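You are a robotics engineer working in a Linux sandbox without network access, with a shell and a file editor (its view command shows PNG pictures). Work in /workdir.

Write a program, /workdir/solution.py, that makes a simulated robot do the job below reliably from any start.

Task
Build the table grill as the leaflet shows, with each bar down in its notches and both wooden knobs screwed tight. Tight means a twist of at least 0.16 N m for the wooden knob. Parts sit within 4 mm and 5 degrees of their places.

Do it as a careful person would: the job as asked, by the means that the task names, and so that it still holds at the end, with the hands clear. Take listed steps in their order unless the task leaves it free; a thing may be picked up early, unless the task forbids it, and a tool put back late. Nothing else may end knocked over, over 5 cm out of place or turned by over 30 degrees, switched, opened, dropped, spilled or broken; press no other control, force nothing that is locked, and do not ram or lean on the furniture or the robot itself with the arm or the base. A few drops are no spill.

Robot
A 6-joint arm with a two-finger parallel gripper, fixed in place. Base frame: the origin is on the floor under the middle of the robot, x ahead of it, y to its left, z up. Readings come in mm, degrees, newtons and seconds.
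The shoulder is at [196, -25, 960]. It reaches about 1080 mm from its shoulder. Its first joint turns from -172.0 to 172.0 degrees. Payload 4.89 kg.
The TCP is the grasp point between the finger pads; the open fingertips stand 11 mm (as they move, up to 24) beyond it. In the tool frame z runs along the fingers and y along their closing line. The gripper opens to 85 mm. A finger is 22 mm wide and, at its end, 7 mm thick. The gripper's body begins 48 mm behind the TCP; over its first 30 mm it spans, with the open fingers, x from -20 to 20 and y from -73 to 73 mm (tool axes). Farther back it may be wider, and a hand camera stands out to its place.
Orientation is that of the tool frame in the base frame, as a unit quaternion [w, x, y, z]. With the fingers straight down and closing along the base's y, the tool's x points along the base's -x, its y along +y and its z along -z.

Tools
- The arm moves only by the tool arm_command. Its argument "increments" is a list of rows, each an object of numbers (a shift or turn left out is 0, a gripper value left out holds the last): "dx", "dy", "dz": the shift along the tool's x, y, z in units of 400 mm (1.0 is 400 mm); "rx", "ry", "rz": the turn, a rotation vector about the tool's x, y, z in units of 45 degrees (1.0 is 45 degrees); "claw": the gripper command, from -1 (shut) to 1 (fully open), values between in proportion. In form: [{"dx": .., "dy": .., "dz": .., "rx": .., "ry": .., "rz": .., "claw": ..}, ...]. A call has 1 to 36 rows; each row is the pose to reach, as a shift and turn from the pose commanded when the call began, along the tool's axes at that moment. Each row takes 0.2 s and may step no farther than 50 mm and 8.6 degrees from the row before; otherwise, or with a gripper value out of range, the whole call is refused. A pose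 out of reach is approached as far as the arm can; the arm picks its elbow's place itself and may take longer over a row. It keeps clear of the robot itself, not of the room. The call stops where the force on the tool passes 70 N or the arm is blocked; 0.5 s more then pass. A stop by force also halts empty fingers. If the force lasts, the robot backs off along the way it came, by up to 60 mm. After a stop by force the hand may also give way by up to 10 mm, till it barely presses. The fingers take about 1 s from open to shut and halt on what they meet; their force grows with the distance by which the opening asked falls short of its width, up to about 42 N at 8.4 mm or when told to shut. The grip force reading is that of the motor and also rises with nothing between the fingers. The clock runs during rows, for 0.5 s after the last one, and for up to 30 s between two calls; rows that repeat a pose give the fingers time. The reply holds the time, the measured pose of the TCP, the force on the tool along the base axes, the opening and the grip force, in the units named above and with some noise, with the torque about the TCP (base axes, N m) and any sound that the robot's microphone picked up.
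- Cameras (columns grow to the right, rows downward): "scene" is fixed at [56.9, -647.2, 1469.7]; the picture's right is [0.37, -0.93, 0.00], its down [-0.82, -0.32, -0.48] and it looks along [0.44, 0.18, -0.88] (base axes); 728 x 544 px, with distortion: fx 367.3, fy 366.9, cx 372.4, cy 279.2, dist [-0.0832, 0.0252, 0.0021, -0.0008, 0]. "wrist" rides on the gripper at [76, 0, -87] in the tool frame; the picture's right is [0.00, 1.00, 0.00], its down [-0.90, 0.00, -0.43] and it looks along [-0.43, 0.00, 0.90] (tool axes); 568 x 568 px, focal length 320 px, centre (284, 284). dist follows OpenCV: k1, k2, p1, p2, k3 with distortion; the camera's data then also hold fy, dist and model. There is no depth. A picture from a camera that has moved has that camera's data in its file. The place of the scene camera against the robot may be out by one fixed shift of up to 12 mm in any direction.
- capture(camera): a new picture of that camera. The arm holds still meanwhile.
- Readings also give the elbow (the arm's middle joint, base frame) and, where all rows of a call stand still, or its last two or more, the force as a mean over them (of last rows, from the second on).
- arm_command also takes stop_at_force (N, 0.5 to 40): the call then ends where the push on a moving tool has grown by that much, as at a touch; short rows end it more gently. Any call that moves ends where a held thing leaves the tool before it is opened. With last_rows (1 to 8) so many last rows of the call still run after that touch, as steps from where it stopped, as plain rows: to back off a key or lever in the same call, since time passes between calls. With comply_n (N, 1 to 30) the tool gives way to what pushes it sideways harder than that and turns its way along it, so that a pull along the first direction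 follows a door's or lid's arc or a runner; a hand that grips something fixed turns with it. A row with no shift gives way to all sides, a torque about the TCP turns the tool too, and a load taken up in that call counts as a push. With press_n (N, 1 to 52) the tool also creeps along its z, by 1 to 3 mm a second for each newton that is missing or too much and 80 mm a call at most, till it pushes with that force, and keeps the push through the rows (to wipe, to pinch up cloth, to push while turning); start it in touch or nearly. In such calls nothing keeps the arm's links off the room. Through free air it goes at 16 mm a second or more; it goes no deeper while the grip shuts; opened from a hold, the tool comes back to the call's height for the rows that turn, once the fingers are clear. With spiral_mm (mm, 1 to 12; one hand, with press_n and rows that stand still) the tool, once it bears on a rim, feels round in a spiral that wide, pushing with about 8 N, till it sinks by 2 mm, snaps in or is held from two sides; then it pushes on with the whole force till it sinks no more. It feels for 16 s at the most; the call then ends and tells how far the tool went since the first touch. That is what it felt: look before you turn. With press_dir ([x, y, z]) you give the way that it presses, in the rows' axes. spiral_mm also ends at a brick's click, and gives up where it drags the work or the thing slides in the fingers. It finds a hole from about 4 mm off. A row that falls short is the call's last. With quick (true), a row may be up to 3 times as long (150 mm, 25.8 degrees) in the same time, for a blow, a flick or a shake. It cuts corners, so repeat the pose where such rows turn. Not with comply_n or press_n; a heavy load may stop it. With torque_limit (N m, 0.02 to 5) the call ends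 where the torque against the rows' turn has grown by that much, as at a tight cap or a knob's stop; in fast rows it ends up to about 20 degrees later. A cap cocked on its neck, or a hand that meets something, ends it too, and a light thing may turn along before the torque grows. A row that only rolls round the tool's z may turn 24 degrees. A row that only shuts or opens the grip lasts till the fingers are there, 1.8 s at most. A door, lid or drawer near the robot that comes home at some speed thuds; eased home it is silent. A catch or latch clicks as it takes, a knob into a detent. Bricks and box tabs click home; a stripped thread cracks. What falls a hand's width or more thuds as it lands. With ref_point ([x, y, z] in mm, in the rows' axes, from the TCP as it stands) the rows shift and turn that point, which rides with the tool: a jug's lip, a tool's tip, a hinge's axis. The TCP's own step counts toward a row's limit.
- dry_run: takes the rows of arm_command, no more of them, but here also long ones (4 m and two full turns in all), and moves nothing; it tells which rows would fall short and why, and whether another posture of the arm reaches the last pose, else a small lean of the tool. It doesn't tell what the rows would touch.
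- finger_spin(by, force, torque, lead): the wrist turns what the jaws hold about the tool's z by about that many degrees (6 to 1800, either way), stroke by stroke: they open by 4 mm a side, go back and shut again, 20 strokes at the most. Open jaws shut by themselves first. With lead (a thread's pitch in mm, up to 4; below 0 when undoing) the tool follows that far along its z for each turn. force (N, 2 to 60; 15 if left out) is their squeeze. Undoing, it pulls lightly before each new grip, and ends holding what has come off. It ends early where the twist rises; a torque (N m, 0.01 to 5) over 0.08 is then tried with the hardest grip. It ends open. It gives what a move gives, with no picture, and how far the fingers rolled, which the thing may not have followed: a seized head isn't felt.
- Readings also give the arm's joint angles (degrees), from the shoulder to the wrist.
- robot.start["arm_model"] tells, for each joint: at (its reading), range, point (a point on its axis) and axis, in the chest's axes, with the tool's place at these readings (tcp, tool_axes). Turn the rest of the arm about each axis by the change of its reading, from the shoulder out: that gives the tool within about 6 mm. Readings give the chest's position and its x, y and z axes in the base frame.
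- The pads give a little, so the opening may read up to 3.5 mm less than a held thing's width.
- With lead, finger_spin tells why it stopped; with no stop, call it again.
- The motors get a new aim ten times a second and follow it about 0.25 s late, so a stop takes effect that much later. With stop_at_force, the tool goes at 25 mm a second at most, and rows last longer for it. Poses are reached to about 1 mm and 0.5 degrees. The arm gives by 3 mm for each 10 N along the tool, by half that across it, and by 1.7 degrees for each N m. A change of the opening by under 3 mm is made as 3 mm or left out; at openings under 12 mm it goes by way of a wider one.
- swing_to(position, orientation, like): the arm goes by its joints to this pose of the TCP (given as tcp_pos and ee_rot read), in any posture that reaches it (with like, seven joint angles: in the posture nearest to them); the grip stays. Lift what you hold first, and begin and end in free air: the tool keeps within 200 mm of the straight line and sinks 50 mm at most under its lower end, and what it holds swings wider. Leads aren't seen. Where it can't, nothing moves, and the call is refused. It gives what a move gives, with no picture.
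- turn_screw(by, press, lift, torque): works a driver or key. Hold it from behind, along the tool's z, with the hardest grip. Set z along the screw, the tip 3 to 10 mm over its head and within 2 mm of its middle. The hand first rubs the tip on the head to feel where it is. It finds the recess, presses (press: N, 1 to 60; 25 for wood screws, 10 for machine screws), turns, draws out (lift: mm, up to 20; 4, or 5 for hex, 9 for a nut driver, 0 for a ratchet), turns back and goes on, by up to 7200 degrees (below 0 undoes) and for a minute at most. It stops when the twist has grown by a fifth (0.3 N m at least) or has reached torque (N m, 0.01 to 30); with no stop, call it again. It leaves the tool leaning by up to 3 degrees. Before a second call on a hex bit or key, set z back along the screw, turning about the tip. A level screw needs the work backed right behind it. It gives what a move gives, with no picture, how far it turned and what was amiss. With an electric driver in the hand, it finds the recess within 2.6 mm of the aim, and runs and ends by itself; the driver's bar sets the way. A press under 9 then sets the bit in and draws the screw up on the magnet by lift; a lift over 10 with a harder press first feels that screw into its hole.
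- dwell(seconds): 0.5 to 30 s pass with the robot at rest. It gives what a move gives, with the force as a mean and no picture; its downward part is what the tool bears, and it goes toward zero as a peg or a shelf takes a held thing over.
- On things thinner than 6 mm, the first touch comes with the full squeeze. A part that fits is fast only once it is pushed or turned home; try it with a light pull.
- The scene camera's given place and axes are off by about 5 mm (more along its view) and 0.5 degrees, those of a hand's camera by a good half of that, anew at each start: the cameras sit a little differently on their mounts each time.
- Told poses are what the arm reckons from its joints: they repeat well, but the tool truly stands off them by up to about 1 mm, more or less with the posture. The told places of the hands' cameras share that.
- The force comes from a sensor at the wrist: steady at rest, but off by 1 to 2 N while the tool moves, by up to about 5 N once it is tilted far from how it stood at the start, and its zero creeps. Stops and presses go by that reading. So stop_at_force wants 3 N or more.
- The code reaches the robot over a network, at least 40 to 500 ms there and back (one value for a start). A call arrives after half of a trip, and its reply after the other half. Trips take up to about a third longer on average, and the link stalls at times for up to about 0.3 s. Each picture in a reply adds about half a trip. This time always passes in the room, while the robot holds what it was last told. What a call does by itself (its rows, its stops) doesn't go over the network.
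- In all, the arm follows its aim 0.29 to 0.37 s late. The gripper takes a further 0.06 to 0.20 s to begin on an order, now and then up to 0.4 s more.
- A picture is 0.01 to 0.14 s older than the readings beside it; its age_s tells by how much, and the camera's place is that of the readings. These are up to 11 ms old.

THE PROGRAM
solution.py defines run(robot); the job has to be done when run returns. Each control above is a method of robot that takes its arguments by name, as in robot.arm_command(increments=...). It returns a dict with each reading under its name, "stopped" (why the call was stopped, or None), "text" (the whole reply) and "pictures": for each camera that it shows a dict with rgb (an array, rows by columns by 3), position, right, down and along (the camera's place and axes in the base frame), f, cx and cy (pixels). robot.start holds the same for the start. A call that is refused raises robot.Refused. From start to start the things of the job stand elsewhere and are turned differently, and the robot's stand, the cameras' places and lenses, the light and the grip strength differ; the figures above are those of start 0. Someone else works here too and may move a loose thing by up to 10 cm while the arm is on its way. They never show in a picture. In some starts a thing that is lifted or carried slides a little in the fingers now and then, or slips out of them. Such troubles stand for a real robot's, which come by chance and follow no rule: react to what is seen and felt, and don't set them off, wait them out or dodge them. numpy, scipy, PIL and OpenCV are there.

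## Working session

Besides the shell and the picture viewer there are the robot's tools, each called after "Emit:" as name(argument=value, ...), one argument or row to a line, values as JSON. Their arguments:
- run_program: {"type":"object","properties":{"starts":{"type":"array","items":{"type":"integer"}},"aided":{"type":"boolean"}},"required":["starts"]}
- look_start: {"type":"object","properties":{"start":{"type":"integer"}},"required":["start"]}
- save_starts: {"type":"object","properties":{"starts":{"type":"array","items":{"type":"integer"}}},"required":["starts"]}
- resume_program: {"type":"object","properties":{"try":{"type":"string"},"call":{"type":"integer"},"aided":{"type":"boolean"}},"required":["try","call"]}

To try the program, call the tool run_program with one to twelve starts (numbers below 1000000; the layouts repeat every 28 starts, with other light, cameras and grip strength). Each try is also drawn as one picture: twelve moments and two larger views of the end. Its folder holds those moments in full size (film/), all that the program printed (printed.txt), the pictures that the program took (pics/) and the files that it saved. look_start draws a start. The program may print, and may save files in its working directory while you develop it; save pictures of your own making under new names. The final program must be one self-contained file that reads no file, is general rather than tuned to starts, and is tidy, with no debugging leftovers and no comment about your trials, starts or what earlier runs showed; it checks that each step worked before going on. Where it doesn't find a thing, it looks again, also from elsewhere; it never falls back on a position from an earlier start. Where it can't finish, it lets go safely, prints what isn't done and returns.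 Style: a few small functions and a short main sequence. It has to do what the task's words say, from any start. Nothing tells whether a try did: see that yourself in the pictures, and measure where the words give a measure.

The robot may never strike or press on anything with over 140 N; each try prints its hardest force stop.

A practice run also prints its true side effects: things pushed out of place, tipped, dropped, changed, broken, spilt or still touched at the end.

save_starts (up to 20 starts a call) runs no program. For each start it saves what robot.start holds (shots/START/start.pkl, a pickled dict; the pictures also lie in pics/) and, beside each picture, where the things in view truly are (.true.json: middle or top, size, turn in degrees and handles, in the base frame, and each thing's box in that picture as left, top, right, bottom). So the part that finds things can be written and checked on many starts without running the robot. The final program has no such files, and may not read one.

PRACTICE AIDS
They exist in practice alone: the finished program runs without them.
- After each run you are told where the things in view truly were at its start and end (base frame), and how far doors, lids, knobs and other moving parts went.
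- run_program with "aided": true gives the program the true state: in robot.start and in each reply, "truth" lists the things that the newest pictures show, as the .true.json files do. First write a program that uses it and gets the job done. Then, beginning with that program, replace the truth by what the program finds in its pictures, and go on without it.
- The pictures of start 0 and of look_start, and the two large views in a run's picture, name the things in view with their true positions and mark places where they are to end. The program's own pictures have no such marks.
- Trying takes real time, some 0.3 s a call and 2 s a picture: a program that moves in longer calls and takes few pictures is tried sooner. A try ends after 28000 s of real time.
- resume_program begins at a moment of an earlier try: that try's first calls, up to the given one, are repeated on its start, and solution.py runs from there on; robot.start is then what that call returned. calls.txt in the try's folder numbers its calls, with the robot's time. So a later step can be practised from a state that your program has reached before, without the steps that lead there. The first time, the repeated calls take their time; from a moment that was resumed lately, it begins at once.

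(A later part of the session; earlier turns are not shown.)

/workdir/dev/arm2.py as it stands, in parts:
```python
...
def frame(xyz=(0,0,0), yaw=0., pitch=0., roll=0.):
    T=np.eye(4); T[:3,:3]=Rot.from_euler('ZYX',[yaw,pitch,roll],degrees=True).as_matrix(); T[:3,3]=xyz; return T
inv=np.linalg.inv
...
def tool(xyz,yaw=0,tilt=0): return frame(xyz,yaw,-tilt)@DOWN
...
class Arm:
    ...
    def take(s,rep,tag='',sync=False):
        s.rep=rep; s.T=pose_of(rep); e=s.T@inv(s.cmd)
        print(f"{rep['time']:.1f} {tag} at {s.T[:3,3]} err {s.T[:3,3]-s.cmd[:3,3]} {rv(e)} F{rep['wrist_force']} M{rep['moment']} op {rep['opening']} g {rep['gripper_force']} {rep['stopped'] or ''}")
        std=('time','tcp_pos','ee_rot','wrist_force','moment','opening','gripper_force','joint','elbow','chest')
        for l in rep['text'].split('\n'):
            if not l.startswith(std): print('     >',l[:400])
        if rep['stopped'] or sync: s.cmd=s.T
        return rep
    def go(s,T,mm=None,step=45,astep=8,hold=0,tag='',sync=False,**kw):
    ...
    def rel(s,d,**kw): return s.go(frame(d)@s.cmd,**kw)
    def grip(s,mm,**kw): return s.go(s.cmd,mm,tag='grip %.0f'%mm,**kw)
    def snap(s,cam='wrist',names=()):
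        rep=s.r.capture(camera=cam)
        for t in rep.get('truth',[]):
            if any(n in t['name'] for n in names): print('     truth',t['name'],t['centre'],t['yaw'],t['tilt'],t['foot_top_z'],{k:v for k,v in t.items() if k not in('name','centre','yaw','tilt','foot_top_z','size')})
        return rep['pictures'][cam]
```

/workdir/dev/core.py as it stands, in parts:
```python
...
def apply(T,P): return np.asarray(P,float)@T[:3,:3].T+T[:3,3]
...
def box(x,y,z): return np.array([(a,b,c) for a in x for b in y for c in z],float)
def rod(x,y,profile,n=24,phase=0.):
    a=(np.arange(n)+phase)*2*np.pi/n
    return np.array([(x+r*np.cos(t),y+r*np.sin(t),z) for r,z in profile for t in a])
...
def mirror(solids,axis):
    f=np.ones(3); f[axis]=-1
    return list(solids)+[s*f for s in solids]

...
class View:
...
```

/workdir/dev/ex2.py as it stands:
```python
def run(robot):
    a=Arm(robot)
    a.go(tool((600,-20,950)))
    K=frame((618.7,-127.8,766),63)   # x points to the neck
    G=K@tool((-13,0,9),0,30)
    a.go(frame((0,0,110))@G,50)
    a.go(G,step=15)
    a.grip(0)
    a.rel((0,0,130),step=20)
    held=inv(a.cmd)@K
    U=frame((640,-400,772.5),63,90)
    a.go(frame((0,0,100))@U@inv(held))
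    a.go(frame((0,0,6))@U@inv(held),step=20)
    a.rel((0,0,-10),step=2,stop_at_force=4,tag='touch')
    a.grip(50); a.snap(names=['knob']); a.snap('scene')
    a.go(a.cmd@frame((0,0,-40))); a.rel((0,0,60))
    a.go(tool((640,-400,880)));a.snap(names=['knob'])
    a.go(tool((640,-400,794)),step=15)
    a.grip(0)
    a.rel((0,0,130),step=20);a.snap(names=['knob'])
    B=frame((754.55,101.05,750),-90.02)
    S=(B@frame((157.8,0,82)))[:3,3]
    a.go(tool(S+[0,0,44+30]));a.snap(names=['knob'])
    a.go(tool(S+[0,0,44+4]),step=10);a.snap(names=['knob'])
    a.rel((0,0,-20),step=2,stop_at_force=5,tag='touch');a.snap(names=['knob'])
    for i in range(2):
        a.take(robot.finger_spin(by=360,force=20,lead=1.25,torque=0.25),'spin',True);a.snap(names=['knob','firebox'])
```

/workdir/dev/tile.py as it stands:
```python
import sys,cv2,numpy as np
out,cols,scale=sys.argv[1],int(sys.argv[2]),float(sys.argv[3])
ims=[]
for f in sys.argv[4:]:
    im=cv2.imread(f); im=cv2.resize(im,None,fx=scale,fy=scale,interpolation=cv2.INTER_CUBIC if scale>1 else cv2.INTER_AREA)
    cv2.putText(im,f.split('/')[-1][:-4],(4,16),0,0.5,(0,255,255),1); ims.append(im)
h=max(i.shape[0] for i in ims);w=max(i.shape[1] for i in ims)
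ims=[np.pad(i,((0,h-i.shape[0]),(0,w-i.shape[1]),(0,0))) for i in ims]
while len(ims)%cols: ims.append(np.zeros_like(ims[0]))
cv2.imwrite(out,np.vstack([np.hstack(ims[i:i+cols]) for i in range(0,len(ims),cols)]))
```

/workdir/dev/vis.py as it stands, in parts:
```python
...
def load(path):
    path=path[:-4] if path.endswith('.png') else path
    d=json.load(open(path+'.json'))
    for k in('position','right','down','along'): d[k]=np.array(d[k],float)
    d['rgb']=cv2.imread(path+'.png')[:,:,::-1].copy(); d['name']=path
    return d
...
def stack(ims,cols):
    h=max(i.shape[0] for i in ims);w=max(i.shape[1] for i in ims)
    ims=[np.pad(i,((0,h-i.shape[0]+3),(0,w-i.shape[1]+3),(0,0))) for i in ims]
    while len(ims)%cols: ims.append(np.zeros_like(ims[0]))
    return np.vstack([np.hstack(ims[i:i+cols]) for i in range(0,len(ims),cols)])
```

View /workdir/dev/t.png

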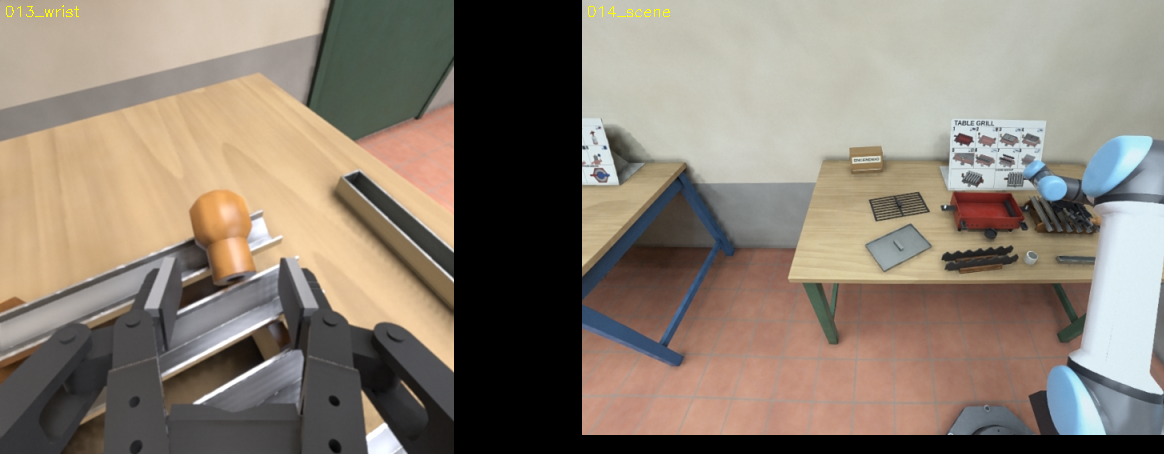

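```bash
cd /workdir; python3 - <<'E'
s=open('dev/ex2.py').read()
s=s.replace("    a.rel((0,0,130),step=20)\n    held=inv(a.cmd)@K\n","    held=inv(a.T)@K\n    a.rel((0,0,130),step=20)\n")
open('dev/ex2.py','w').write(s)
E
cat dev/arm2.py dev/ex2.py > solution.py
```

```text
(no output)
```

Emit:
run_program(
  starts=[10],
  aided=true,
)

```text
start 10: the program ran to its end; ended at 43 s after 29 calls; force stops 0; side effects: none; picture: runs/010_start10/film.png
truly, at the start (base frame, mm): grill firebox middle [731.0, 100.0, 793.0], turned -90.0 degrees; ash pan middle [618.0, 436.0, 759.0], turned 122.0 degrees; coal grate middle [834.0, 425.0, 760.0], turned -76.0 degrees; notched comb middle [530.0, 166.0, 781.0], turned -83.0 degrees; notched comb middle [568.0, 170.0, 781.0], turned -83.0 degrees; grill bar middle [758.0, -126.0, 791.0], turned -92.0 degrees; grill bar middle [757.0, -164.0, 791.0], turned -92.0 degrees; grill bar middle [756.0, -202.0, 791.0], turned -92.0 degrees; grill bar middle [755.0, -240.0, 791.0], turned -92.0 degrees; grill bar middle [753.0, -278.0, 791.0], turned -92.0 degrees; grill bar middle [752.0, -316.0, 791.0], turned -92.0 degrees; drip cup middle [560.0, -19.0, 765.0], turned -170.0 degrees; fat gutter middle [553.0, -234.0, 759.0], turned 87.0 degrees; wooden knob middle [907.0, -313.0, 766.0], turned 136.0 degrees; wooden knob middle [619.0, -129.0, 766.0], turned 63.0 degrees; comb stand middle [549.0, 168.0, 758.0], turned -83.0 degrees
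truly, at the end (base frame, mm): grill firebox middle [731.0, 100.0, 793.0], turned -90.0 degrees; ash pan middle [618.0, 436.0, 759.0], turned 122.0 degrees; coal grate middle [834.0, 425.0, 760.0], turned -76.0 degrees; notched comb middle [530.0, 166.0, 781.0], turned -83.0 degrees; notched comb middle [568.0, 170.0, 781.0], turned -83.0 degrees; grill bar middle [758.0, -126.0, 791.0], turned -92.0 degrees; grill bar middle [757.0, -164.0, 791.0], turned -92.0 degrees; grill bar middle [756.0, -202.0, 791.0], turned -92.0 degrees; grill bar middle [755.0, -240.0, 791.0], turned -92.0 degrees; grill bar middle [753.0, -278.0, 791.0], turned -92.0 degrees; grill bar middle [752.0, -316.0, 791.0], turned -92.0 degrees; drip cup middle [560.0, -19.0, 765.0], turned -170.0 degrees; fat gutter middle [553.0, -234.0, 759.0], turned 87.0 degrees; wooden knob middle [907.0, -313.0, 766.0], turned 136.0 degrees; wooden knob middle [666.0, -333.0, 774.0], turned -97.0 degrees; bar rack middle [755.0, -221.0, 775.0], turned -92.0 degrees
truth wooden knob [666.0, -333.0, 774.0] -97.0 172 [749.0, 799.0] {}
26.4  at [ 640.2 -400.   793.1] err [ 0.2  0.  -0.9] [-0.69  0.57 -0.34] F[-0.2, 0.3, 0.8] M[-0.02, -0.03, 0.01] op 49.9 g 0.0 
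28.2 grip 0 at [ 640.2 -400.   793. ] err [ 0.2  0.  -1. ] [-0.69  0.57 -0.34] F[-0.2, 0.3, 0.6] M[-0.03, -0.03, 0.0] op 0.0 g 24.8 
     > mean force: [-0.3, 0.31, 0.63]
30.6  at [ 641.1 -398.7  923.3] err [ 1.1  1.3 -0.7] [-0.69  0.46 -0.34] F[-0.9, 0.4, 0.1] M[-0.06, -0.12, -0.01] op 0.0 g 25.1 
     truth wooden knob [907.0, -313.0, 766.0] 136.0 90 [750.0, 782.0] {}
     truth wooden knob [666.0, -333.0, 774.0] -97.0 172 [749.0, 799.0] {}
33.3  at [756.  -55.4 900.4] err [ 1.51  1.35 -5.6 ] [-0.8   0.57 -0.34] F[-0.4, 0.6, -0.4] M[-0.07, -0.09, 0.02] op 0.0 g 25.2 
     truth wooden knob [907.0, -313.0, 766.0] 136.0 90 [750.0, 782.0] {}
     truth wooden knob [666.0, -333.0, 774.0] -97.0 172 [749.0, 799.0] {}
34.9  at [756.1 -55.6 875.1] err [ 1.61  1.15 -4.9 ] [-0.69  0.57 -0.23] F[0.0, 0.2, 1.0] M[-0.03, 0.0, 0.01] op 0.0 g 24.9 
     truth wooden knob [907.0, -313.0, 766.0] 136.0 90 [750.0, 782.0] {}
     truth wooden knob [666.0, -333.0, 774.0] -97.0 172 [749.0, 799.0] {}
37.9 touch at [756.1 -56.1 855.6] err [ 1.61  0.65 -4.4 ] [-0.69  0.46 -0.23] F[-0.4, 0.6, 2.8] M[-0.02, -0.08, 0.02] op 0.0 g 25.2 
     truth wooden knob [907.0, -313.0, 766.0] 136.0 90 [750.0, 782.0] {}
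     truth wooden knob [666.0, -333.0, 774.0] -97.0 172 [749.0, 799.0] {}
40.4 spin at [756.1 -56.1 855.6] err [ 1.61  0.65 -4.4 ] [-0.69  0.57 -0.23] F[-0.5, 0.5, 0.4] M[-0.06, -0.08, 0.01] op 0.0 g 25.0 the jaws are shut, and hold nothing
     > mean force: [-0.36, 0.48, 1.06]
     > fingers rolled: 0.0
     > strokes: 0
     > stopped: the jaws are shut, and hold nothing
     truth grill firebox [731.0, 100.0, 793.0] -90.0 0 [750.0, 836.0] {}
     truth wooden knob [907.0, -313.0, 766.0] 136.0 90 [750.0, 782.0] {}
     truth wooden knob [666.0, -333.0, 774.0] -97.0 172 [749.0, 799.0] {}
42.8 spin at [756.1 -56.1 855.6] err [0. 0. 0.] [0. 0. 0.] F[-0.5, 0.4, 0.1] M[-0.05, -0.07, 0.01] op 0.0 g 25.4 the jaws are shut, and hold nothing
     > mean force: [-0.46, 0.37, 0.21]
     > fingers rolled: 0.0
     > strokes: 0
     > stopped: the jaws are shut, and hold nothing
     truth grill firebox [731.0, 100.0, 793.0] -90.0 0 [750.0, 836.0] {}
     truth wooden knob [907.0, -313.0, 766.0] 136.0 90 [750.0, 782.0] {}
     truth wooden knob [666.0, -333.0, 774.0] -97.0 172 [749.0, 799.0] {}
```

View /workdir/dev/t.png

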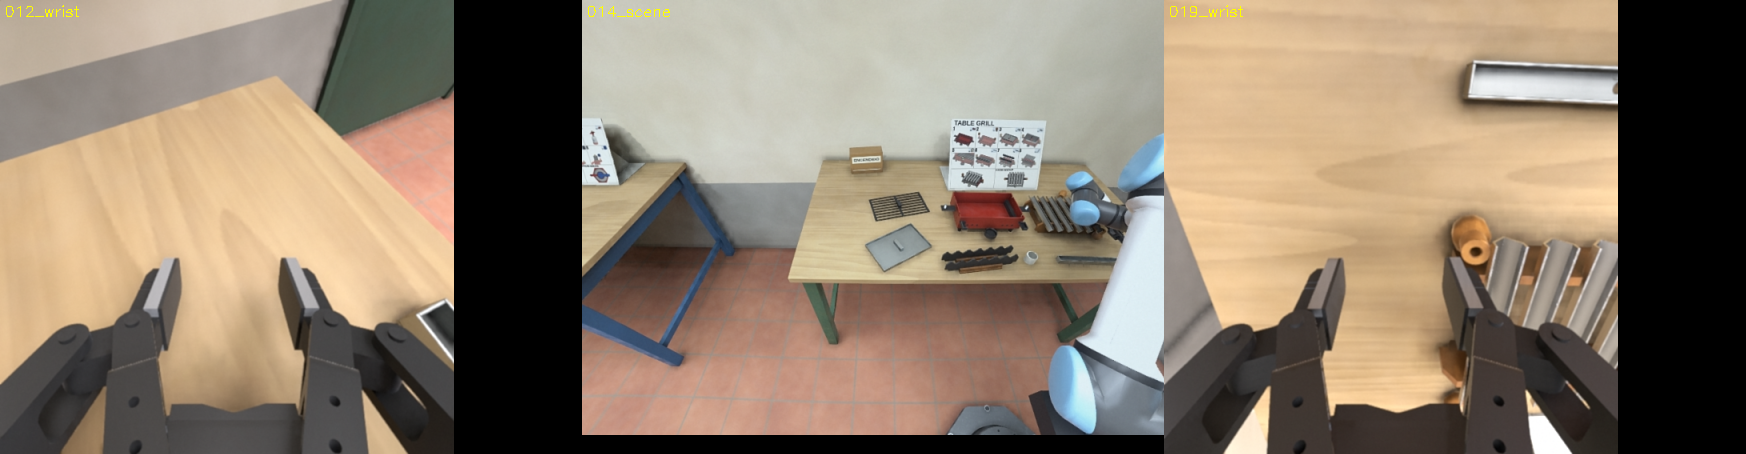

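```bash
cd /workdir; sed -i 's/640,-400/590,-520/g' dev/ex2.py; cat dev/arm2.py dev/ex2.py > solution.py
```

```text
(no output)
```

Emit:
run_program(
  starts=[10],
  aided=true,
)

```text
start 10: the program ran to its end; ended at 100 s after 29 calls; force stops 0; side effects: none; picture: runs/011_start10/film.png
truly, at the start (base frame, mm): grill firebox middle [731.0, 100.0, 793.0], turned -90.0 degrees; ash pan middle [618.0, 436.0, 759.0], turned 122.0 degrees; coal grate middle [834.0, 425.0, 760.0], turned -76.0 degrees; notched comb middle [530.0, 166.0, 781.0], turned -83.0 degrees; notched comb middle [568.0, 170.0, 781.0], turned -83.0 degrees; grill bar middle [758.0, -126.0, 791.0], turned -92.0 degrees; grill bar middle [757.0, -164.0, 791.0], turned -92.0 degrees; grill bar middle [756.0, -202.0, 791.0], turned -92.0 degrees; grill bar middle [755.0, -240.0, 791.0], turned -92.0 degrees; grill bar middle [753.0, -278.0, 791.0], turned -92.0 degrees; grill bar middle [752.0, -316.0, 791.0], turned -92.0 degrees; drip cup middle [560.0, -19.0, 765.0], turned -170.0 degrees; fat gutter middle [553.0, -234.0, 759.0], turned 87.0 degrees; wooden knob middle [907.0, -313.0, 766.0], turned 136.0 degrees; wooden knob middle [619.0, -129.0, 766.0], turned 63.0 degrees; comb stand middle [549.0, 168.0, 758.0], turned -83.0 degrees
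truly, at the end (base frame, mm): grill firebox middle [730.0, 101.0, 793.0], turned -90.0 degrees; ash pan middle [618.0, 436.0, 759.0], turned 122.0 degrees; coal grate middle [834.0, 425.0, 760.0], turned -76.0 degrees; notched comb middle [530.0, 166.0, 781.0], turned -83.0 degrees; notched comb middle [568.0, 170.0, 781.0], turned -83.0 degrees; grill bar middle [758.0, -126.0, 791.0], turned -92.0 degrees; grill bar middle [757.0, -164.0, 791.0], turned -92.0 degrees; grill bar middle [756.0, -202.0, 791.0], turned -92.0 degrees; grill bar middle [755.0, -240.0, 791.0], turned -92.0 degrees; grill bar middle [753.0, -278.0, 791.0], turned -92.0 degrees; grill bar middle [752.0, -316.0, 791.0], turned -92.0 degrees; drip cup middle [560.0, -19.0, 765.0], turned -170.0 degrees; fat gutter middle [553.0, -234.0, 759.0], turned 87.0 degrees; wooden knob middle [907.0, -313.0, 766.0], turned 136.0 degrees; wooden knob middle [754.0, -58.0, 844.0], turned 61.0 degrees; bar rack middle [755.0, -221.0, 775.0], turned -92.0 degrees
] F[-0.2, 0.3, 0.5] M[-0.03, -0.04, 0.01] op 49.9 g 0.0 
27.9 grip 0 at [ 590.1 -520.1  794.1] err [ 0.1 -0.1  0.1] [-0.    0.    0.34] F[-0.5, 0.3, 0.7] M[-0.02, -0.07, 0.01] op 31.7 g 30.6 
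     > mean force: [-0.44, 0.26, 0.71]
30.1  at [ 590.2 -520.   923.8] err [ 0.2  0.  -0.2] [-0.    0.    0.34] F[-0.8, 0.4, -0.9] M[-0.04, -0.12, -0.02] op 31.7 g 30.9 
     truth wooden knob [907.0, -313.0, 766.0] 136.0 90 [750.0, 782.0] {}
     truth wooden knob [590.0, -520.0, 902.0] 63.0 0 [880.0, 925.0] {}
33.3  at [754.4 -56.4 905.8] err [-0.09  0.35 -0.2 ] [-0.    0.    0.23] F[-0.7, 0.3, -0.6] M[-0.03, -0.12, 0.01] op 31.7 g 30.2 
     truth wooden knob [907.0, -313.0, 766.0] 136.0 90 [750.0, 782.0] {}
     truth wooden knob [754.0, -56.0, 884.0] 63.0 0 [862.0, 907.0] {}
34.9  at [754.2 -56.4 879.7] err [-0.29  0.35 -0.3 ] [-0.    0.    0.34] F[-0.1, 0.4, 0.7] M[-0.06, -0.02, 0.01] op 31.7 g 30.6 
     truth wooden knob [907.0, -313.0, 766.0] 136.0 90 [750.0, 782.0] {}
     truth wooden knob [754.0, -56.0, 858.0] 63.0 0 [835.0, 880.0] {}
37.3 touch at [754.6 -57.4 867.8] err [ 0.11 -0.65  7.8 ] [-0.23  0.11  0.23] F[0.1, -0.7, -2.2] M[-0.03, -0.05, 0.0] op 31.7 g 30.8 stopped in row 8: the force on the tool changed by as much as was asked; the commanded pose now lies on the row's line, as far along as the tool got
     > stopped in row 8: the force on the tool changed by as much as was asked; the commanded pose now lies on the row's line, as far along as the tool got
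     truth wooden knob [907.0, -313.0, 766.0] 136.0 90 [750.0, 782.0] {}
     truth wooden knob [754.0, -58.0, 846.0] 63.0 0 [824.0, 869.0] {}
68.6 spin at [754.2 -57.6 869.3] err [-0.4 -0.2  1.5] [ 0.23 -0.34  0.  ] F[-0.7, 0.4, -0.3] M[-0.05, -0.09, -0.01] op 47.3 g 0.0 
     > mean force: [-0.59, 0.28, -0.15]
     > fingers rolled: 360.0
     > strokes: 4
     truth grill firebox [730.0, 101.0, 793.0] -90.0 0 [750.0, 836.0] {}
     truth wooden knob [907.0, -313.0, 766.0] 136.0 90 [750.0, 782.0] {}
     truth wooden knob [754.0, -58.0, 846.0] 61.0 0 [823.0, 868.0] {}
99.5 spin at [754.1 -57.5 868.8] err [-0.1  0.1 -0.5] [-0.34 -0.23  0.34] F[-0.8, 0.2, -0.1] M[-0.02, -0.12, -0.01] op 47.3 g 0.2 
     > mean force: [-0.66, 0.29, -0.14]
     > fingers rolled: 360.0
     > strokes: 4
     truth grill firebox [730.0, 101.0, 793.0] -90.0 0 [750.0, 836.0] {}
     truth wooden knob [907.0, -313.0, 766.0] 136.0 90 [750.0, 782.0] {}
     truth wooden knob [754.0, -58.0, 844.0] 61.0 0 [822.0, 867.0] {}
```

```bash
cd /workdir; d=$(ls -d runs/* | tail -1); sed -n '7,100p' $d/printed.txt | grep -v '907.0' | cut -c1-220; python3 dev/tile.py dev/t.png 4 0.8 $(ls $d/pics/*wrist.png | tail -8)
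```

```text
13.6  at [ 594.5 -511.   885.5] err [0.16 0.21 0.25] [ 0.17 -0.1  -0.06] F[1.0, 0.1, -0.9] M[-0.08, 0.11, -0.12] op 31.7 g 31.2 
15.4  at [ 594.4 -510.6  791.1] err [ 0.06  0.61 -0.15] [ 0.18 -0.02  0.08] F[0.5, 0.1, -1.4] M[-0.12, 0.07, -0.07] op 31.7 g 30.9 
17.2 touch at [ 594.3 -511.   784.1] err [-0.04  0.21  2.85] [ 0.08  0.04 -0.04] F[0.8, -0.9, 0.3] M[-0.02, 0.03, -0.12] op 31.7 g 31.1 stopped in row 5: the force on the tool changed by as much as was asked; the command
     > stopped in row 5: the force on the tool changed by as much as was asked; the commanded pose now lies on the row's line, as far along as the tool got
18.6 grip 50 at [ 594.3 -511.   784.1] err [ 0. -0.  0.] [0. 0. 0.] F[0.6, -0.7, -0.3] M[0.02, 0.04, -0.13] op 49.9 g 0.0 
     > mean force: [0.67, -0.5, -0.34]
     truth wooden knob [590.0, -520.0, 772.0] 64.0 0 [750.0, 795.0] {}
20.0  at [ 609.7 -480.4  804.5] err [-0.32 -0.11  0.16] [-0. -0.  0.] F[0.8, -0.5, -1.2] M[-0.09, 0.09, -0.17] op 49.9 g 0.0 
21.2  at [ 609.8 -480.5  864.1] err [-0.22 -0.21 -0.24] [ 0.17 -0.08 -0.07] F[0.7, 0.0, -0.8] M[-0.08, 0.1, -0.12] op 49.9 g 0.0 
24.2  at [ 590.  -520.3  880. ] err [ 0.  -0.3  0. ] [ 0.   -0.    0.23] F[0.0, 0.4, -0.2] M[-0.04, 0.0, -0.01] op 49.9 g 0.0 
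     truth wooden knob [590.0, -520.0, 772.0] 64.0 0 [750.0, 795.0] {}
26.4  at [ 590.1 -520.1  794.1] err [ 0.1 -0.1  0.1] [-0.    0.    0.34] F[-0.2, 0.3, 0.5] M[-0.03, -0.04, 0.01] op 49.9 g 0.0 
27.9 grip 0 at [ 590.1 -520.1  794.1] err [ 0.1 -0.1  0.1] [-0.    0.    0.34] F[-0.5, 0.3, 0.7] M[-0.02, -0.07, 0.01] op 31.7 g 30.6 
     > mean force: [-0.44, 0.26, 0.71]
30.1  at [ 590.2 -520.   923.8] err [ 0.2  0.  -0.2] [-0.    0.    0.34] F[-0.8, 0.4, -0.9] M[-0.04, -0.12, -0.02] op 31.7 g 30.9 
     truth wooden knob [590.0, -520.0, 902.0] 63.0 0 [880.0, 925.0] {}
33.3  at [754.4 -56.4 905.8] err [-0.09  0.35 -0.2 ] [-0.    0.    0.23] F[-0.7, 0.3, -0.6] M[-0.03, -0.12, 0.01] op 31.7 g 30.2 
34.9  at [754.2 -56.4 879.7] err [-0.29  0.35 -0.3 ] [-0.    0.    0.34] F[-0.1, 0.4, 0.7] M[-0.06, -0.02, 0.01] op 31.7 g 30.6 
     truth wooden knob [754.0, -56.0, 858.0] 63.0 0 [835.0, 880.0] {}
37.3 touch at [754.6 -57.4 867.8] err [ 0.11 -0.65  7.8 ] [-0.23  0.11  0.23] F[0.1, -0.7, -2.2] M[-0.03, -0.05, 0.0] op 31.7 g 30.8 stopped in row 8: the force on the tool changed by as much as was asked; the commanded 
     > stopped in row 8: the force on the tool changed by as much as was asked; the commanded pose now lies on the row's line, as far along as the tool got
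     truth wooden knob [754.0, -58.0, 846.0] 63.0 0 [824.0, 869.0] {}
68.6 spin at [754.2 -57.6 869.3] err [-0.4 -0.2  1.5] [ 0.23 -0.34  0.  ] F[-0.7, 0.4, -0.3] M[-0.05, -0.09, -0.01] op 47.3 g 0.0 
     > mean force: [-0.59, 0.28, -0.15]
     > fingers rolled: 360.0
     > strokes: 4
     truth grill firebox [730.0, 101.0, 793.0] -90.0 0 [750.0, 836.0] {}
     truth wooden knob [754.0, -58.0, 846.0] 61.0 0 [823.0, 868.0] {}
99.5 spin at [754.1 -57.5 868.8] err [-0.1  0.1 -0.5] [-0.34 -0.23  0.34] F[-0.8, 0.2, -0.1] M[-0.02, -0.12, -0.01] op 47.3 g 0.2 
     > mean force: [-0.66, 0.29, -0.14]
     > fingers rolled: 360.0
     > strokes: 4
     truth grill firebox [730.0, 101.0, 793.0] -90.0 0 [750.0, 836.0] {}
     truth wooden knob [754.0, -58.0, 844.0] 61.0 0 [822.0, 867.0] {}
```

View /workdir/dev/t.png

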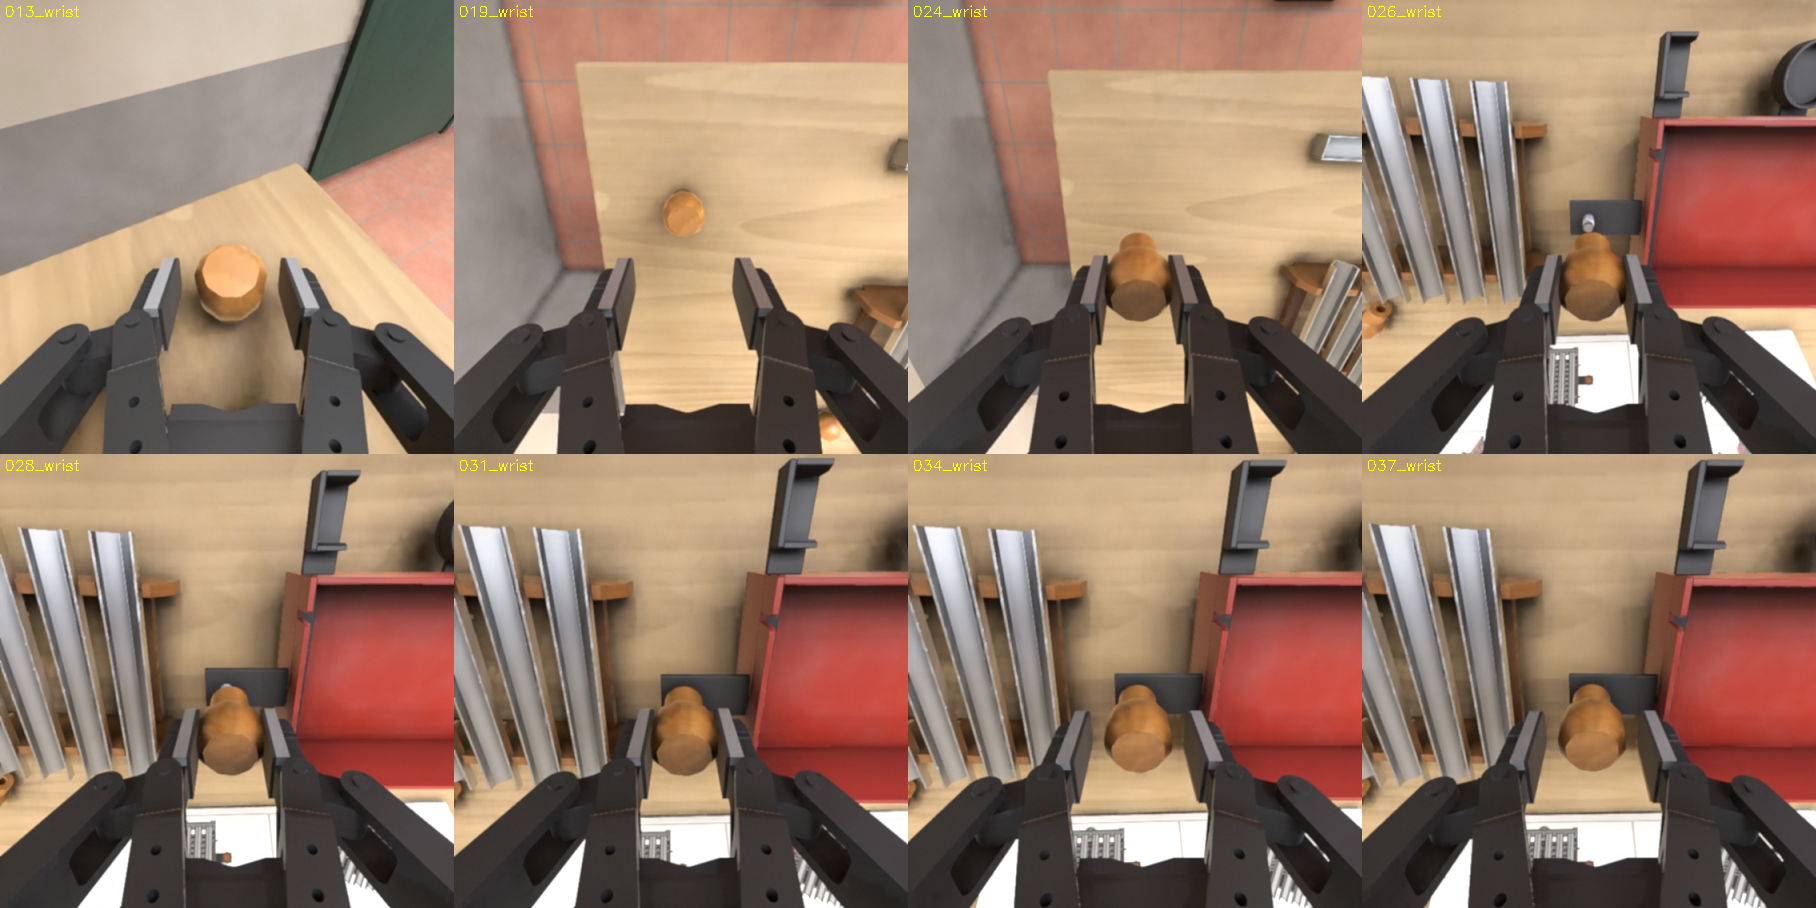

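```bash
cd /workdir; cat > dev/ex3.py <<'E'
def run(robot):
    a=Arm(robot); a.T=a.cmd=tool((754.1,-57.5,868.8)); a.take(robot.dwell(seconds=.5),'',True); a.claw=47/42.5-1
    for i in range(3):
        r=a.take(robot.finger_spin(by=1080,force=20,lead=1.25,torque=0.25),'spin',True);a.snap(names=['knob','firebox'])
        print({k:v for k,v in r.items() if k not in('text','truth','pictures')})
        if abs(r['fingers rolled'])<1000: break
    a.grip(0)
    for i in range(2):
        a.go(a.cmd@frame(yaw=20),astep=2,torque_limit=0.3,tag='tight',hold=0); a.snap(names=['knob','firebox'])
    a.grip(50); a.rel((0,0,80))
    B=frame((754.55,101.05,750),-90.02)
    G=B@tool((0,-68.5,86+5),180)
    a.go(frame((0,0,50))@G,25); a.go(G,step=15); a.grip(0)
    a.rel((30,0,0),step=5,tag='drag');a.snap(names=['firebox'])
    a.rel((30,20,0),step=5,tag='drag');a.snap(names=['firebox'])
    a.go(frame(a.cmd[:3,3],8)@frame(-a.cmd[:3,3])@a.cmd,astep=1,tag='turn');a.snap(names=['firebox'])
    a.grip(25);a.rel((0,0,80));a.snap(names=['firebox'])
E
cat dev/arm2.py dev/ex3.py > solution.py
```

```text
(no output)
```

Emit:
resume_program(
  try="runs/011_start10",
  call=28,
  aided=true,
)

```text
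start 10: the program ran to its end; ended at 243 s after 24 calls; force stops 0; side effects: none; picture: runs/012_start10/film.png
truly, at the start (base frame, mm): grill firebox middle [731.0, 100.0, 793.0], turned -90.0 degrees; ash pan middle [618.0, 436.0, 759.0], turned 122.0 degrees; coal grate middle [834.0, 425.0, 760.0], turned -76.0 degrees; notched comb middle [530.0, 166.0, 781.0], turned -83.0 degrees; notched comb middle [568.0, 170.0, 781.0], turned -83.0 degrees; grill bar middle [758.0, -126.0, 791.0], turned -92.0 degrees; grill bar middle [757.0, -164.0, 791.0], turned -92.0 degrees; grill bar middle [756.0, -202.0, 791.0], turned -92.0 degrees; grill bar middle [755.0, -240.0, 791.0], turned -92.0 degrees; grill bar middle [753.0, -278.0, 791.0], turned -92.0 degrees; grill bar middle [752.0, -316.0, 791.0], turned -92.0 degrees; drip cup middle [560.0, -19.0, 765.0], turned -170.0 degrees; fat gutter middle [553.0, -234.0, 759.0], turned 87.0 degrees; wooden knob middle [907.0, -313.0, 766.0], turned 136.0 degrees; wooden knob middle [619.0, -129.0, 766.0], turned 63.0 degrees; comb stand middle [549.0, 168.0, 758.0], turned -83.0 degrees
truly, at the end (base frame, mm): grill firebox middle [730.0, 101.0, 793.0], turned -90.0 degrees; ash pan middle [618.0, 436.0, 759.0], turned 122.0 degrees; coal grate middle [834.0, 425.0, 760.0], turned -76.0 degrees; notched comb middle [530.0, 166.0, 781.0], turned -83.0 degrees; notched comb middle [568.0, 170.0, 781.0], turned -83.0 degrees; grill bar middle [758.0, -126.0, 791.0], turned -92.0 degrees; grill bar middle [757.0, -164.0, 791.0], turned -92.0 degrees; grill bar middle [756.0, -202.0, 791.0], turned -92.0 degrees; grill bar middle [755.0, -240.0, 791.0], turned -92.0 degrees; grill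 bar middle [753.0, -278.0, 791.0], turned -92.0 degrees; grill bar middle [752.0, -316.0, 791.0], turned -92.0 degrees; drip cup middle [560.0, -19.0, 765.0], turned -170.0 degrees; fat gutter middle [553.0, -234.0, 759.0], turned 87.0 degrees; wooden knob middle [907.0, -313.0, 766.0], turned 136.0 degrees; wooden knob middle [754.0, -58.0, 839.0], turned -108.0 degrees; comb stand middle [549.0, 168.0, 758.0], turned -83.0 degrees
pped in row 4: the torque grew by the amount asked; the commanded pose is now the measured one
     truth grill firebox [730.0, 101.0, 793.0] -90.0 0 [750.0, 836.0] {}
     truth wooden knob [907.0, -313.0, 766.0] 136.0 90 [750.0, 782.0] {}
     truth wooden knob [754.0, -58.0, 839.0] -108.0 0 [816.0, 861.0] {}
226.3 grip 50 at [754.1 -57.8 866.8] err [-0.   0.   0.1] [-0.   -0.    0.64] F[-0.3, 0.2, -0.1] M[-0.02, -0.05, -0.01] op 50.4 g 0.0 
     > mean force: [-0.37, 0.22, -0.04]
227.5  at [753.4 -57.7 946.7] err [-0.7  0.1  0. ] [-0.09 -0.07  0.64] F[-0.7, 0.2, -0.1] M[-0.03, -0.1, -0.01] op 50.4 g 0.0 
230.4  at [719.6  17.8 919.6] err [ 33.55 -83.27  28.6 ] [-0.44 -0.27 84.63] F[-0.2, 0.7, -0.2] M[-0.11, -0.04, -0.01] op 24.4 g 0.2 
     > out of reach, approached as far as the arm can: row 11 (row 11: joint 6 at its end (1 is at the shoulder); short by 8.0 mm and 7.0 degrees)
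232.0  at [720.   17.6 869.6] err [ 33.95 -83.47  28.6 ] [-0.36 -0.18 84.75] F[-0.6, 0.5, -0.2] M[-0.07, -0.08, 0.01] op 24.4 g 0.0 
233.4 grip 0 at [720.   17.5 869.6] err [ 33.95 -83.57  28.6 ] [-0.09 -0.62 84.75] F[-0.8, 1.1, 0.2] M[-0.15, -0.11, 0.01] op 0.0 g 25.2 
     > mean force: [-0.78, 0.95, -0.02]
235.0 drag at [721.2  30.3 869.4] err [  5.15 -70.77  28.4 ] [-0.09 -0.62 85.2 ] F[-0.4, 0.2, -0.2] M[-0.05, -0.06, 0.0] op 0.0 g 25.2 
     > out of reach, approached as far as the arm can: row 4 (row 4: joint 6 at its end (1 is at the shoulder); short by 7.0 mm and 1.0 degrees)
     truth grill firebox [730.0, 101.0, 793.0] -90.0 0 [750.0, 836.0] {}
237.0 drag at [712.2  44.  869.6] err [-33.85 -77.07  28.6 ] [ 0.36 -1.07 86.12] F[0.0, -0.3, 0.1] M[0.05, 0.0, -0.01] op 0.0 g 25.1 
     > out of reach, approached as far as the arm can: row 5 (row 5: joint 6 at its end (1 is at the shoulder); short by 6.0 mm and 1.0 degrees)
     truth grill firebox [730.0, 101.0, 793.0] -90.0 0 [750.0, 836.0] {}
239.8 turn at [712.3  44.  869.6] err [-33.75 -77.07  28.6 ] [ 0.51 -0.95 86.37] F[0.0, 0.5, 0.5] M[-0.07, 0.0, -0.01] op 0.0 g 24.7 
     truth grill firebox [730.0, 101.0, 793.0] -90.0 0 [750.0, 836.0] {}
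241.6 grip 25 at [712.3  43.9 869.6] err [-33.75 -77.17  28.6 ] [ 0.51 -0.95 86.37] F[0.2, 0.7, 0.1] M[-0.09, 0.02, -0.01] op 24.9 g 0.2 
     > mean force: [0.09, 0.69, 0.27]
242.8  at [710.9  43.1 949.8] err [-35.15 -77.97  28.8 ] [ 0.35 -1.14 86.37] F[0.0, 0.6, 0.1] M[-0.09, 0.01, -0.01] op 24.9 g 0.0 
     truth grill firebox [730.0, 101.0, 793.0] -90.0 0 [750.0, 836.0] {}
```

```bash
cd /workdir; d=$(ls -d runs/* | tail -1); cat $d/printed.txt | grep -v '907.0' | cut -c1-620 | head -40
```

```text
100.6  at [754.1 -57.4 869. ] err [0.  0.1 0.2] [-0.34 -0.34  0.57] F[-0.6, 0.2, -0.1] M[-0.01, -0.09, -0.01] op 47.3 g 0.0 
     > mean force: [-0.73, 0.29, -0.12]
169.7 spin at [753.7 -57.7 866.7] err [-0.4 -0.3 -2.3] [   0.55    0.22 -169.44] F[-0.2, -0.1, 0.0] M[0.01, -0.04, -0.01] op 47.3 g 0.0 
     > mean force: [-0.33, 0.03, -0.15]
     > fingers rolled: 1070.0
     > strokes: 7
     truth grill firebox [730.0, 101.0, 793.0] -90.0 0 [750.0, 836.0] {}
     truth wooden knob [754.0, -58.0, 841.0] 70.0 0 [818.0, 863.0] {}
{'stopped': None, 'time': 169.7, 'tcp_pos': [753.7, -57.7, 866.7], 'ee_rot': [-0.004, 0.995, 0.097, 0.0], 'wrist_force': [-0.2, -0.1, 0.0], 'mean force': [-0.33, 0.03, -0.15], 'moment': [0.01, -0.04, -0.01], 'opening': 47.3, 'gripper_force': 0.0, 'joint angles': [-16.0, 35.2, 0.0, 85.2, 120.3, 89.5, 152.9], 'elbow': [296.8, -61.0, 1307.0], 'chest position': [-0.0, -0.1, 960.0], 'chest axes': [[1.0, 0.0, 0.0], [0.0, 1.0, 0.0], [0.0, 0.0, 1.0]], 'fingers rolled': 1070.0, 'strokes': 7}
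220.6 spin at [754.  -58.  866.6] err [ 0.3 -0.3 -0.1] [-0.22 -0.76 63.75] F[-0.1, 0.2, 0.2] M[-0.04, -0.01, 0.01] op 46.4 g 0.1 the twist at the wrist rose to the torque asked for
     > mean force: [-0.32, 0.29, -0.06]
     > fingers rolled: 483.0
     > strokes: 5
     > stopped: the twist at the wrist rose to the torque asked for
     truth grill firebox [730.0, 101.0, 793.0] -90.0 0 [750.0, 836.0] {}
     truth wooden knob [754.0, -58.0, 839.0] -108.0 0 [816.0, 861.0] {}
{'stopped': 'the twist at the wrist rose to the torque asked for', 'time': 220.6, 'tcp_pos': [754.0, -58.0, 866.6], 'ee_rot': [-0.001, 0.794, 0.608, 0.004], 'wrist_force': [-0.1, 0.2, 0.2], 'mean force': [-0.32, 0.29, -0.06], 'moment': [-0.04, -0.01, 0.01], 'opening': 46.4, 'gripper_force': 0.1, 'joint angles': [-16.0, 35.1, 0.0, 85.4, 120.8, 89.6, 89.1], 'elbow': [296.9, -61.0, 1307.9], 'chest position': [-0.0, -0.1, 960.0], 'chest axes': [[1.0, 0.0, 0.0], [0.0, 1.0, 0.0], [0.0, 0.0, 1.0]], 'fingers rolled': 483.0, 'strokes': 5}
222.2 grip 0 at [754.  -58.  866.8] err [0.  0.  0.2] [-0.09 -0.07 -0.  ] F[-0.3, 0.2, 0.4] M[-0.05, -0.04, 0.0] op 31.9 g 30.7 
     > mean force: [-0.24, 0.16, 0.22]
223.2 tight at [754.1 -57.9 866.8] err [0.1 0.1 0.2] [-0.1  -0.12 18.85] F[-0.3, 0.6, -0.2] M[-0.03, -0.06, -0.31] op 31.9 g 30.8 stopped in row 3: the torque grew by the amount asked; the commanded pose is now the measured one
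     > stopped in row 3: the torque grew by the amount asked; the commanded pose is now the measured one
     truth grill firebox [730.0, 101.0, 793.0] -90.0 0 [750.0, 836.0] {}
     truth wooden knob [754.0, -58.0, 839.0] -107.0 0 [816.0, 861.0] {}
224.7 tight at [754.1 -57.8 866.7] err [ 0.   0.1 -0.1] [-0.1  -0.12 17.96] F[-0.2, 0.2, 0.0] M[0.02, -0.03, -0.31] op 31.9 g 31.1 stopped in row 4: the torque grew by the amount asked; the commanded pose is now the measured one
     > stopped in row 4: the torque grew by the amount asked; the commanded pose is now the measured one
     truth grill firebox [730.0, 101.0, 793.0] -90.0 0 [750.0, 836.0] {}
     truth wooden knob [754.0, -58.0, 839.0] -108.0 0 [816.0, 861.0] {}
226.3 grip 50 at [754.1 -57.8 866.8] err [-0.   0.   0.1] [-0.   -0.    0.64] F[-0.3, 0.2, -0.1] M[-0.02, -0.05, -0.01] op 50.4 g 0.0 
     > mean force: [-0.37, 0.22, -0.04]
227.5  at [753.4 -57.7 946.7] err [-0.7  0.1  0. ] [-0.09 -0.07  0.64] F[-0.7, 0.2, -0.1] M[-0.03, -0.1, -0.01] op 50.4 g 0.0 
230.4  at [719.6  17.8 919.6] err [ 33.55 -83.27  28.6 ] [-0.44 -0.27 84.63] F[-0.2, 0.7, -0.2] M[-0.11, -0.04, -0.01] op 24.4 g 0.2 
     > out of reach, approached as far as the arm can: row 11 (row 11: joint 6 at its end (1 is at the shoulder); short by 8.0 mm and 7.0 degrees)
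232.0  at [720.   17.6 869.6] err [ 33.95 -83.47  28.6 ] [-0.36 -0.18 84.75] F[-0.6, 0.5, -0.2] M[-0.07, -0.08, 0.01] op 24.4 g 0.0 
233.4 grip 0 at [720.   17.5 869.6] err [ 33.95 -83.57  28.6 ] [-0.09 -0.62 84.75] F[-0.8, 1.1, 0.2] M[-0.15, -0.11, 0.01] op 0.0 g 25.2 
     > mean force: [-0.78, 0.95, -0.02]
235.0 drag at [721.2  30.3 869.4] err [  5.15 -70.77  28.4 ] [-0.09 -0.62 85.2 ] F[-0.4, 0.2, -0.2] M[-0.05, -0.06, 0.0] op 0.0 g 25.2 
     > out of reach, approached as far as the arm can: row 4 (row 4: joint 6 at its end (1 is at the shoulder); short by 7.0 mm and 1.0 degrees)
     truth grill firebox [730.0, 101.0, 793.0] -90.0 0 [750.0, 836.0] {}
237.0 drag at [712.2  44.  869.6] err [-33.85 -77.07  28.6 ] [ 0.36 -1.07 86.12] F[0.0, -0.3, 0.1] M[0.05, 0.0, -0.01] op 0.0 g 25.1 
     > out of reach, approached as far as the arm can: row 5 (row 5: joint 6 at its end (1 is at the shoulder); short by 6.0 mm and 1.0 degrees)
```

```bash
cd /workdir; cat > dev/hand.py <<'E'
import sys,pickle; sys.path.insert(0,'dev')
from core import *; import vis
def tip(w): return np.interp(w,[0,20,40,60,85],[23.8,24.1,22.4,18.7,10.7])
def hand(w):
    t,h=tip(w),w/2
    def yz(pts,x): return np.array([(a,b,c) for b,c in pts for a in(-x,x)],float)
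    finger=[yz([(h,t),(h+7,t),(h+8,t-38),(h,t-38)],11),yz([(h+7,t-12),(h+16,t-36),(h+7,t-38)],9),
            yz([(h,t-38),(h+30,t-42),(66+w/12,-66),(66+w/12,-95),(6,-85),(6,-70)],18)]
    return mirror(finger,1)+[box((-20,20),(-30,30),(-48,-80)),rod(0,0,[(40,-78),(42,-200)],12),box((62,105),(-18,18),(-78,-125))]
if __name__=='__main__':
    ims=[]
    for s in (0,4,3,7):
        d=pickle.load(open(f'shots/{s}/start.pkl','rb')); c=d['pictures']['scene']; q=d['ee_rot']
        T=np.eye(4); T[:3,:3]=Rot.from_quat([q[1],q[2],q[3],q[0]]).as_matrix(); T[:3,3]=d['tcp_pos']
        R=np.array([c['right'],c['down'],c['along']]); K=np.array([[c['f'],0,c['cx']],[0,c['fy'],c['cy']],[0,0,1]])
        k=4; im=cv2.resize((255*(c['rgb'][:,:,::-1]/255.)**.6).astype(np.uint8),None,fx=k,fy=k,interpolation=cv2.INTER_CUBIC);U=[]
        for S in hand(85):
            u=cv2.projectPoints((apply(T,S)-c['position'])@R.T,np.zeros(3),np.zeros(3),K,c['dist'])[0]*k
            cv2.polylines(im,[cv2.convexHull(np.int32(u))],True,(0,255,0),1); U.append(u[:,0])
        U=np.vstack(U); a=np.maximum(U.min(0)-40,0).astype(int); b=(U.max(0)+40).astype(int); im=im[a[1]:b[1],a[0]:b[0]]
        ims.append(cv2.resize(im,None,fx=480/im.shape[0],fy=480/im.shape[0]))
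    for f,w in (('runs/011_start10/pics/013_wrist',50),('runs/011_start10/pics/024_wrist',31.7),('runs/010_start10/pics/'+sorted(__import__('os').listdir('runs/010_start10/pics'))[-1][:-4],0),('runs/007_start10/pics/020_wrist',85)):
        c=vis.load(f); im=(255*(c['rgb'][:,:,::-1]/255.)**.6).astype(np.uint8).copy()
        M=np.array([[0,-.9035,-.4286,76.8],[1,0,0,-.4],[0,-.4286,.9035,-87.4],[0,0,0,1]])
        if w==85: M=M
        for S in hand(w)[:7]:
            q=apply(inv(M),S); u=q[:,:2]/np.maximum(q[:,2:],1)*320.2+284
            cv2.polylines(im,[cv2.convexHull(np.int32(u))],True,(0,255,0),1)
        ims.append(im[230:,40:-40])
    cv2.imwrite('dev/t.png',vis.stack(ims,4))
    for s in range(0,28,4):
        d=pickle.load(open(f'shots/{s}/start.pkl','rb')); q=d['ee_rot']
        T=np.eye(4); T[:3,:3]=Rot.from_quat([q[1],q[2],q[3],q[0]]).as_matrix(); T[:3,3]=d['tcp_pos']
        print((inv(T)@View(d['pictures']['wrist']).told).round(3)[:3].ravel())
E
python3 dev/hand.py
```

```text
[ -0.     -0.903  -0.429  76.8     1.     -0.     -0.     -0.4     0.
  -0.429   0.903 -87.4  ]
[-1.0000e-03 -9.0300e-01 -4.3000e-01  7.6200e+01  1.0000e+00 -2.0000e-03
  2.0000e-03 -8.7500e-01 -2.0000e-03 -4.3000e-01  9.0300e-01 -8.7398e+01]
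[ 2.00e-03 -9.03e-01 -4.30e-01  7.65e+01  1.00e+00  1.00e-03  1.00e-03
  1.20e+00 -1.00e-03 -4.30e-01  9.03e-01 -8.75e+01]
[-0.0000e+00 -9.0400e-01 -4.2900e-01  7.6527e+01  1.0000e+00 -1.0000e-03
  1.0000e-03  1.0470e+00 -1.0000e-03 -4.2900e-01  9.0400e-01 -8.7653e+01]
[ 1.00e-03 -9.02e-01 -4.31e-01  7.50e+01  1.00e+00  1.00e-03  1.00e-03
  8.00e-01 -1.00e-03 -4.31e-01  9.02e-01 -8.75e+01]
[ 1.0000e-03 -9.0200e-01 -4.3200e-01  7.5775e+01  1.0000e+00  1.0000e-03
  0.0000e+00 -1.0250e+00  0.0000e+00 -4.3200e-01  9.0200e-01 -8.7351e+01]
[-2.00e-03 -9.02e-01 -4.31e-01  7.74e+01  1.00e+00 -2.00e-03 -0.00e+00
  7.00e-01 -1.00e-03 -4.31e-01  9.02e-01 -8.78e+01]
```

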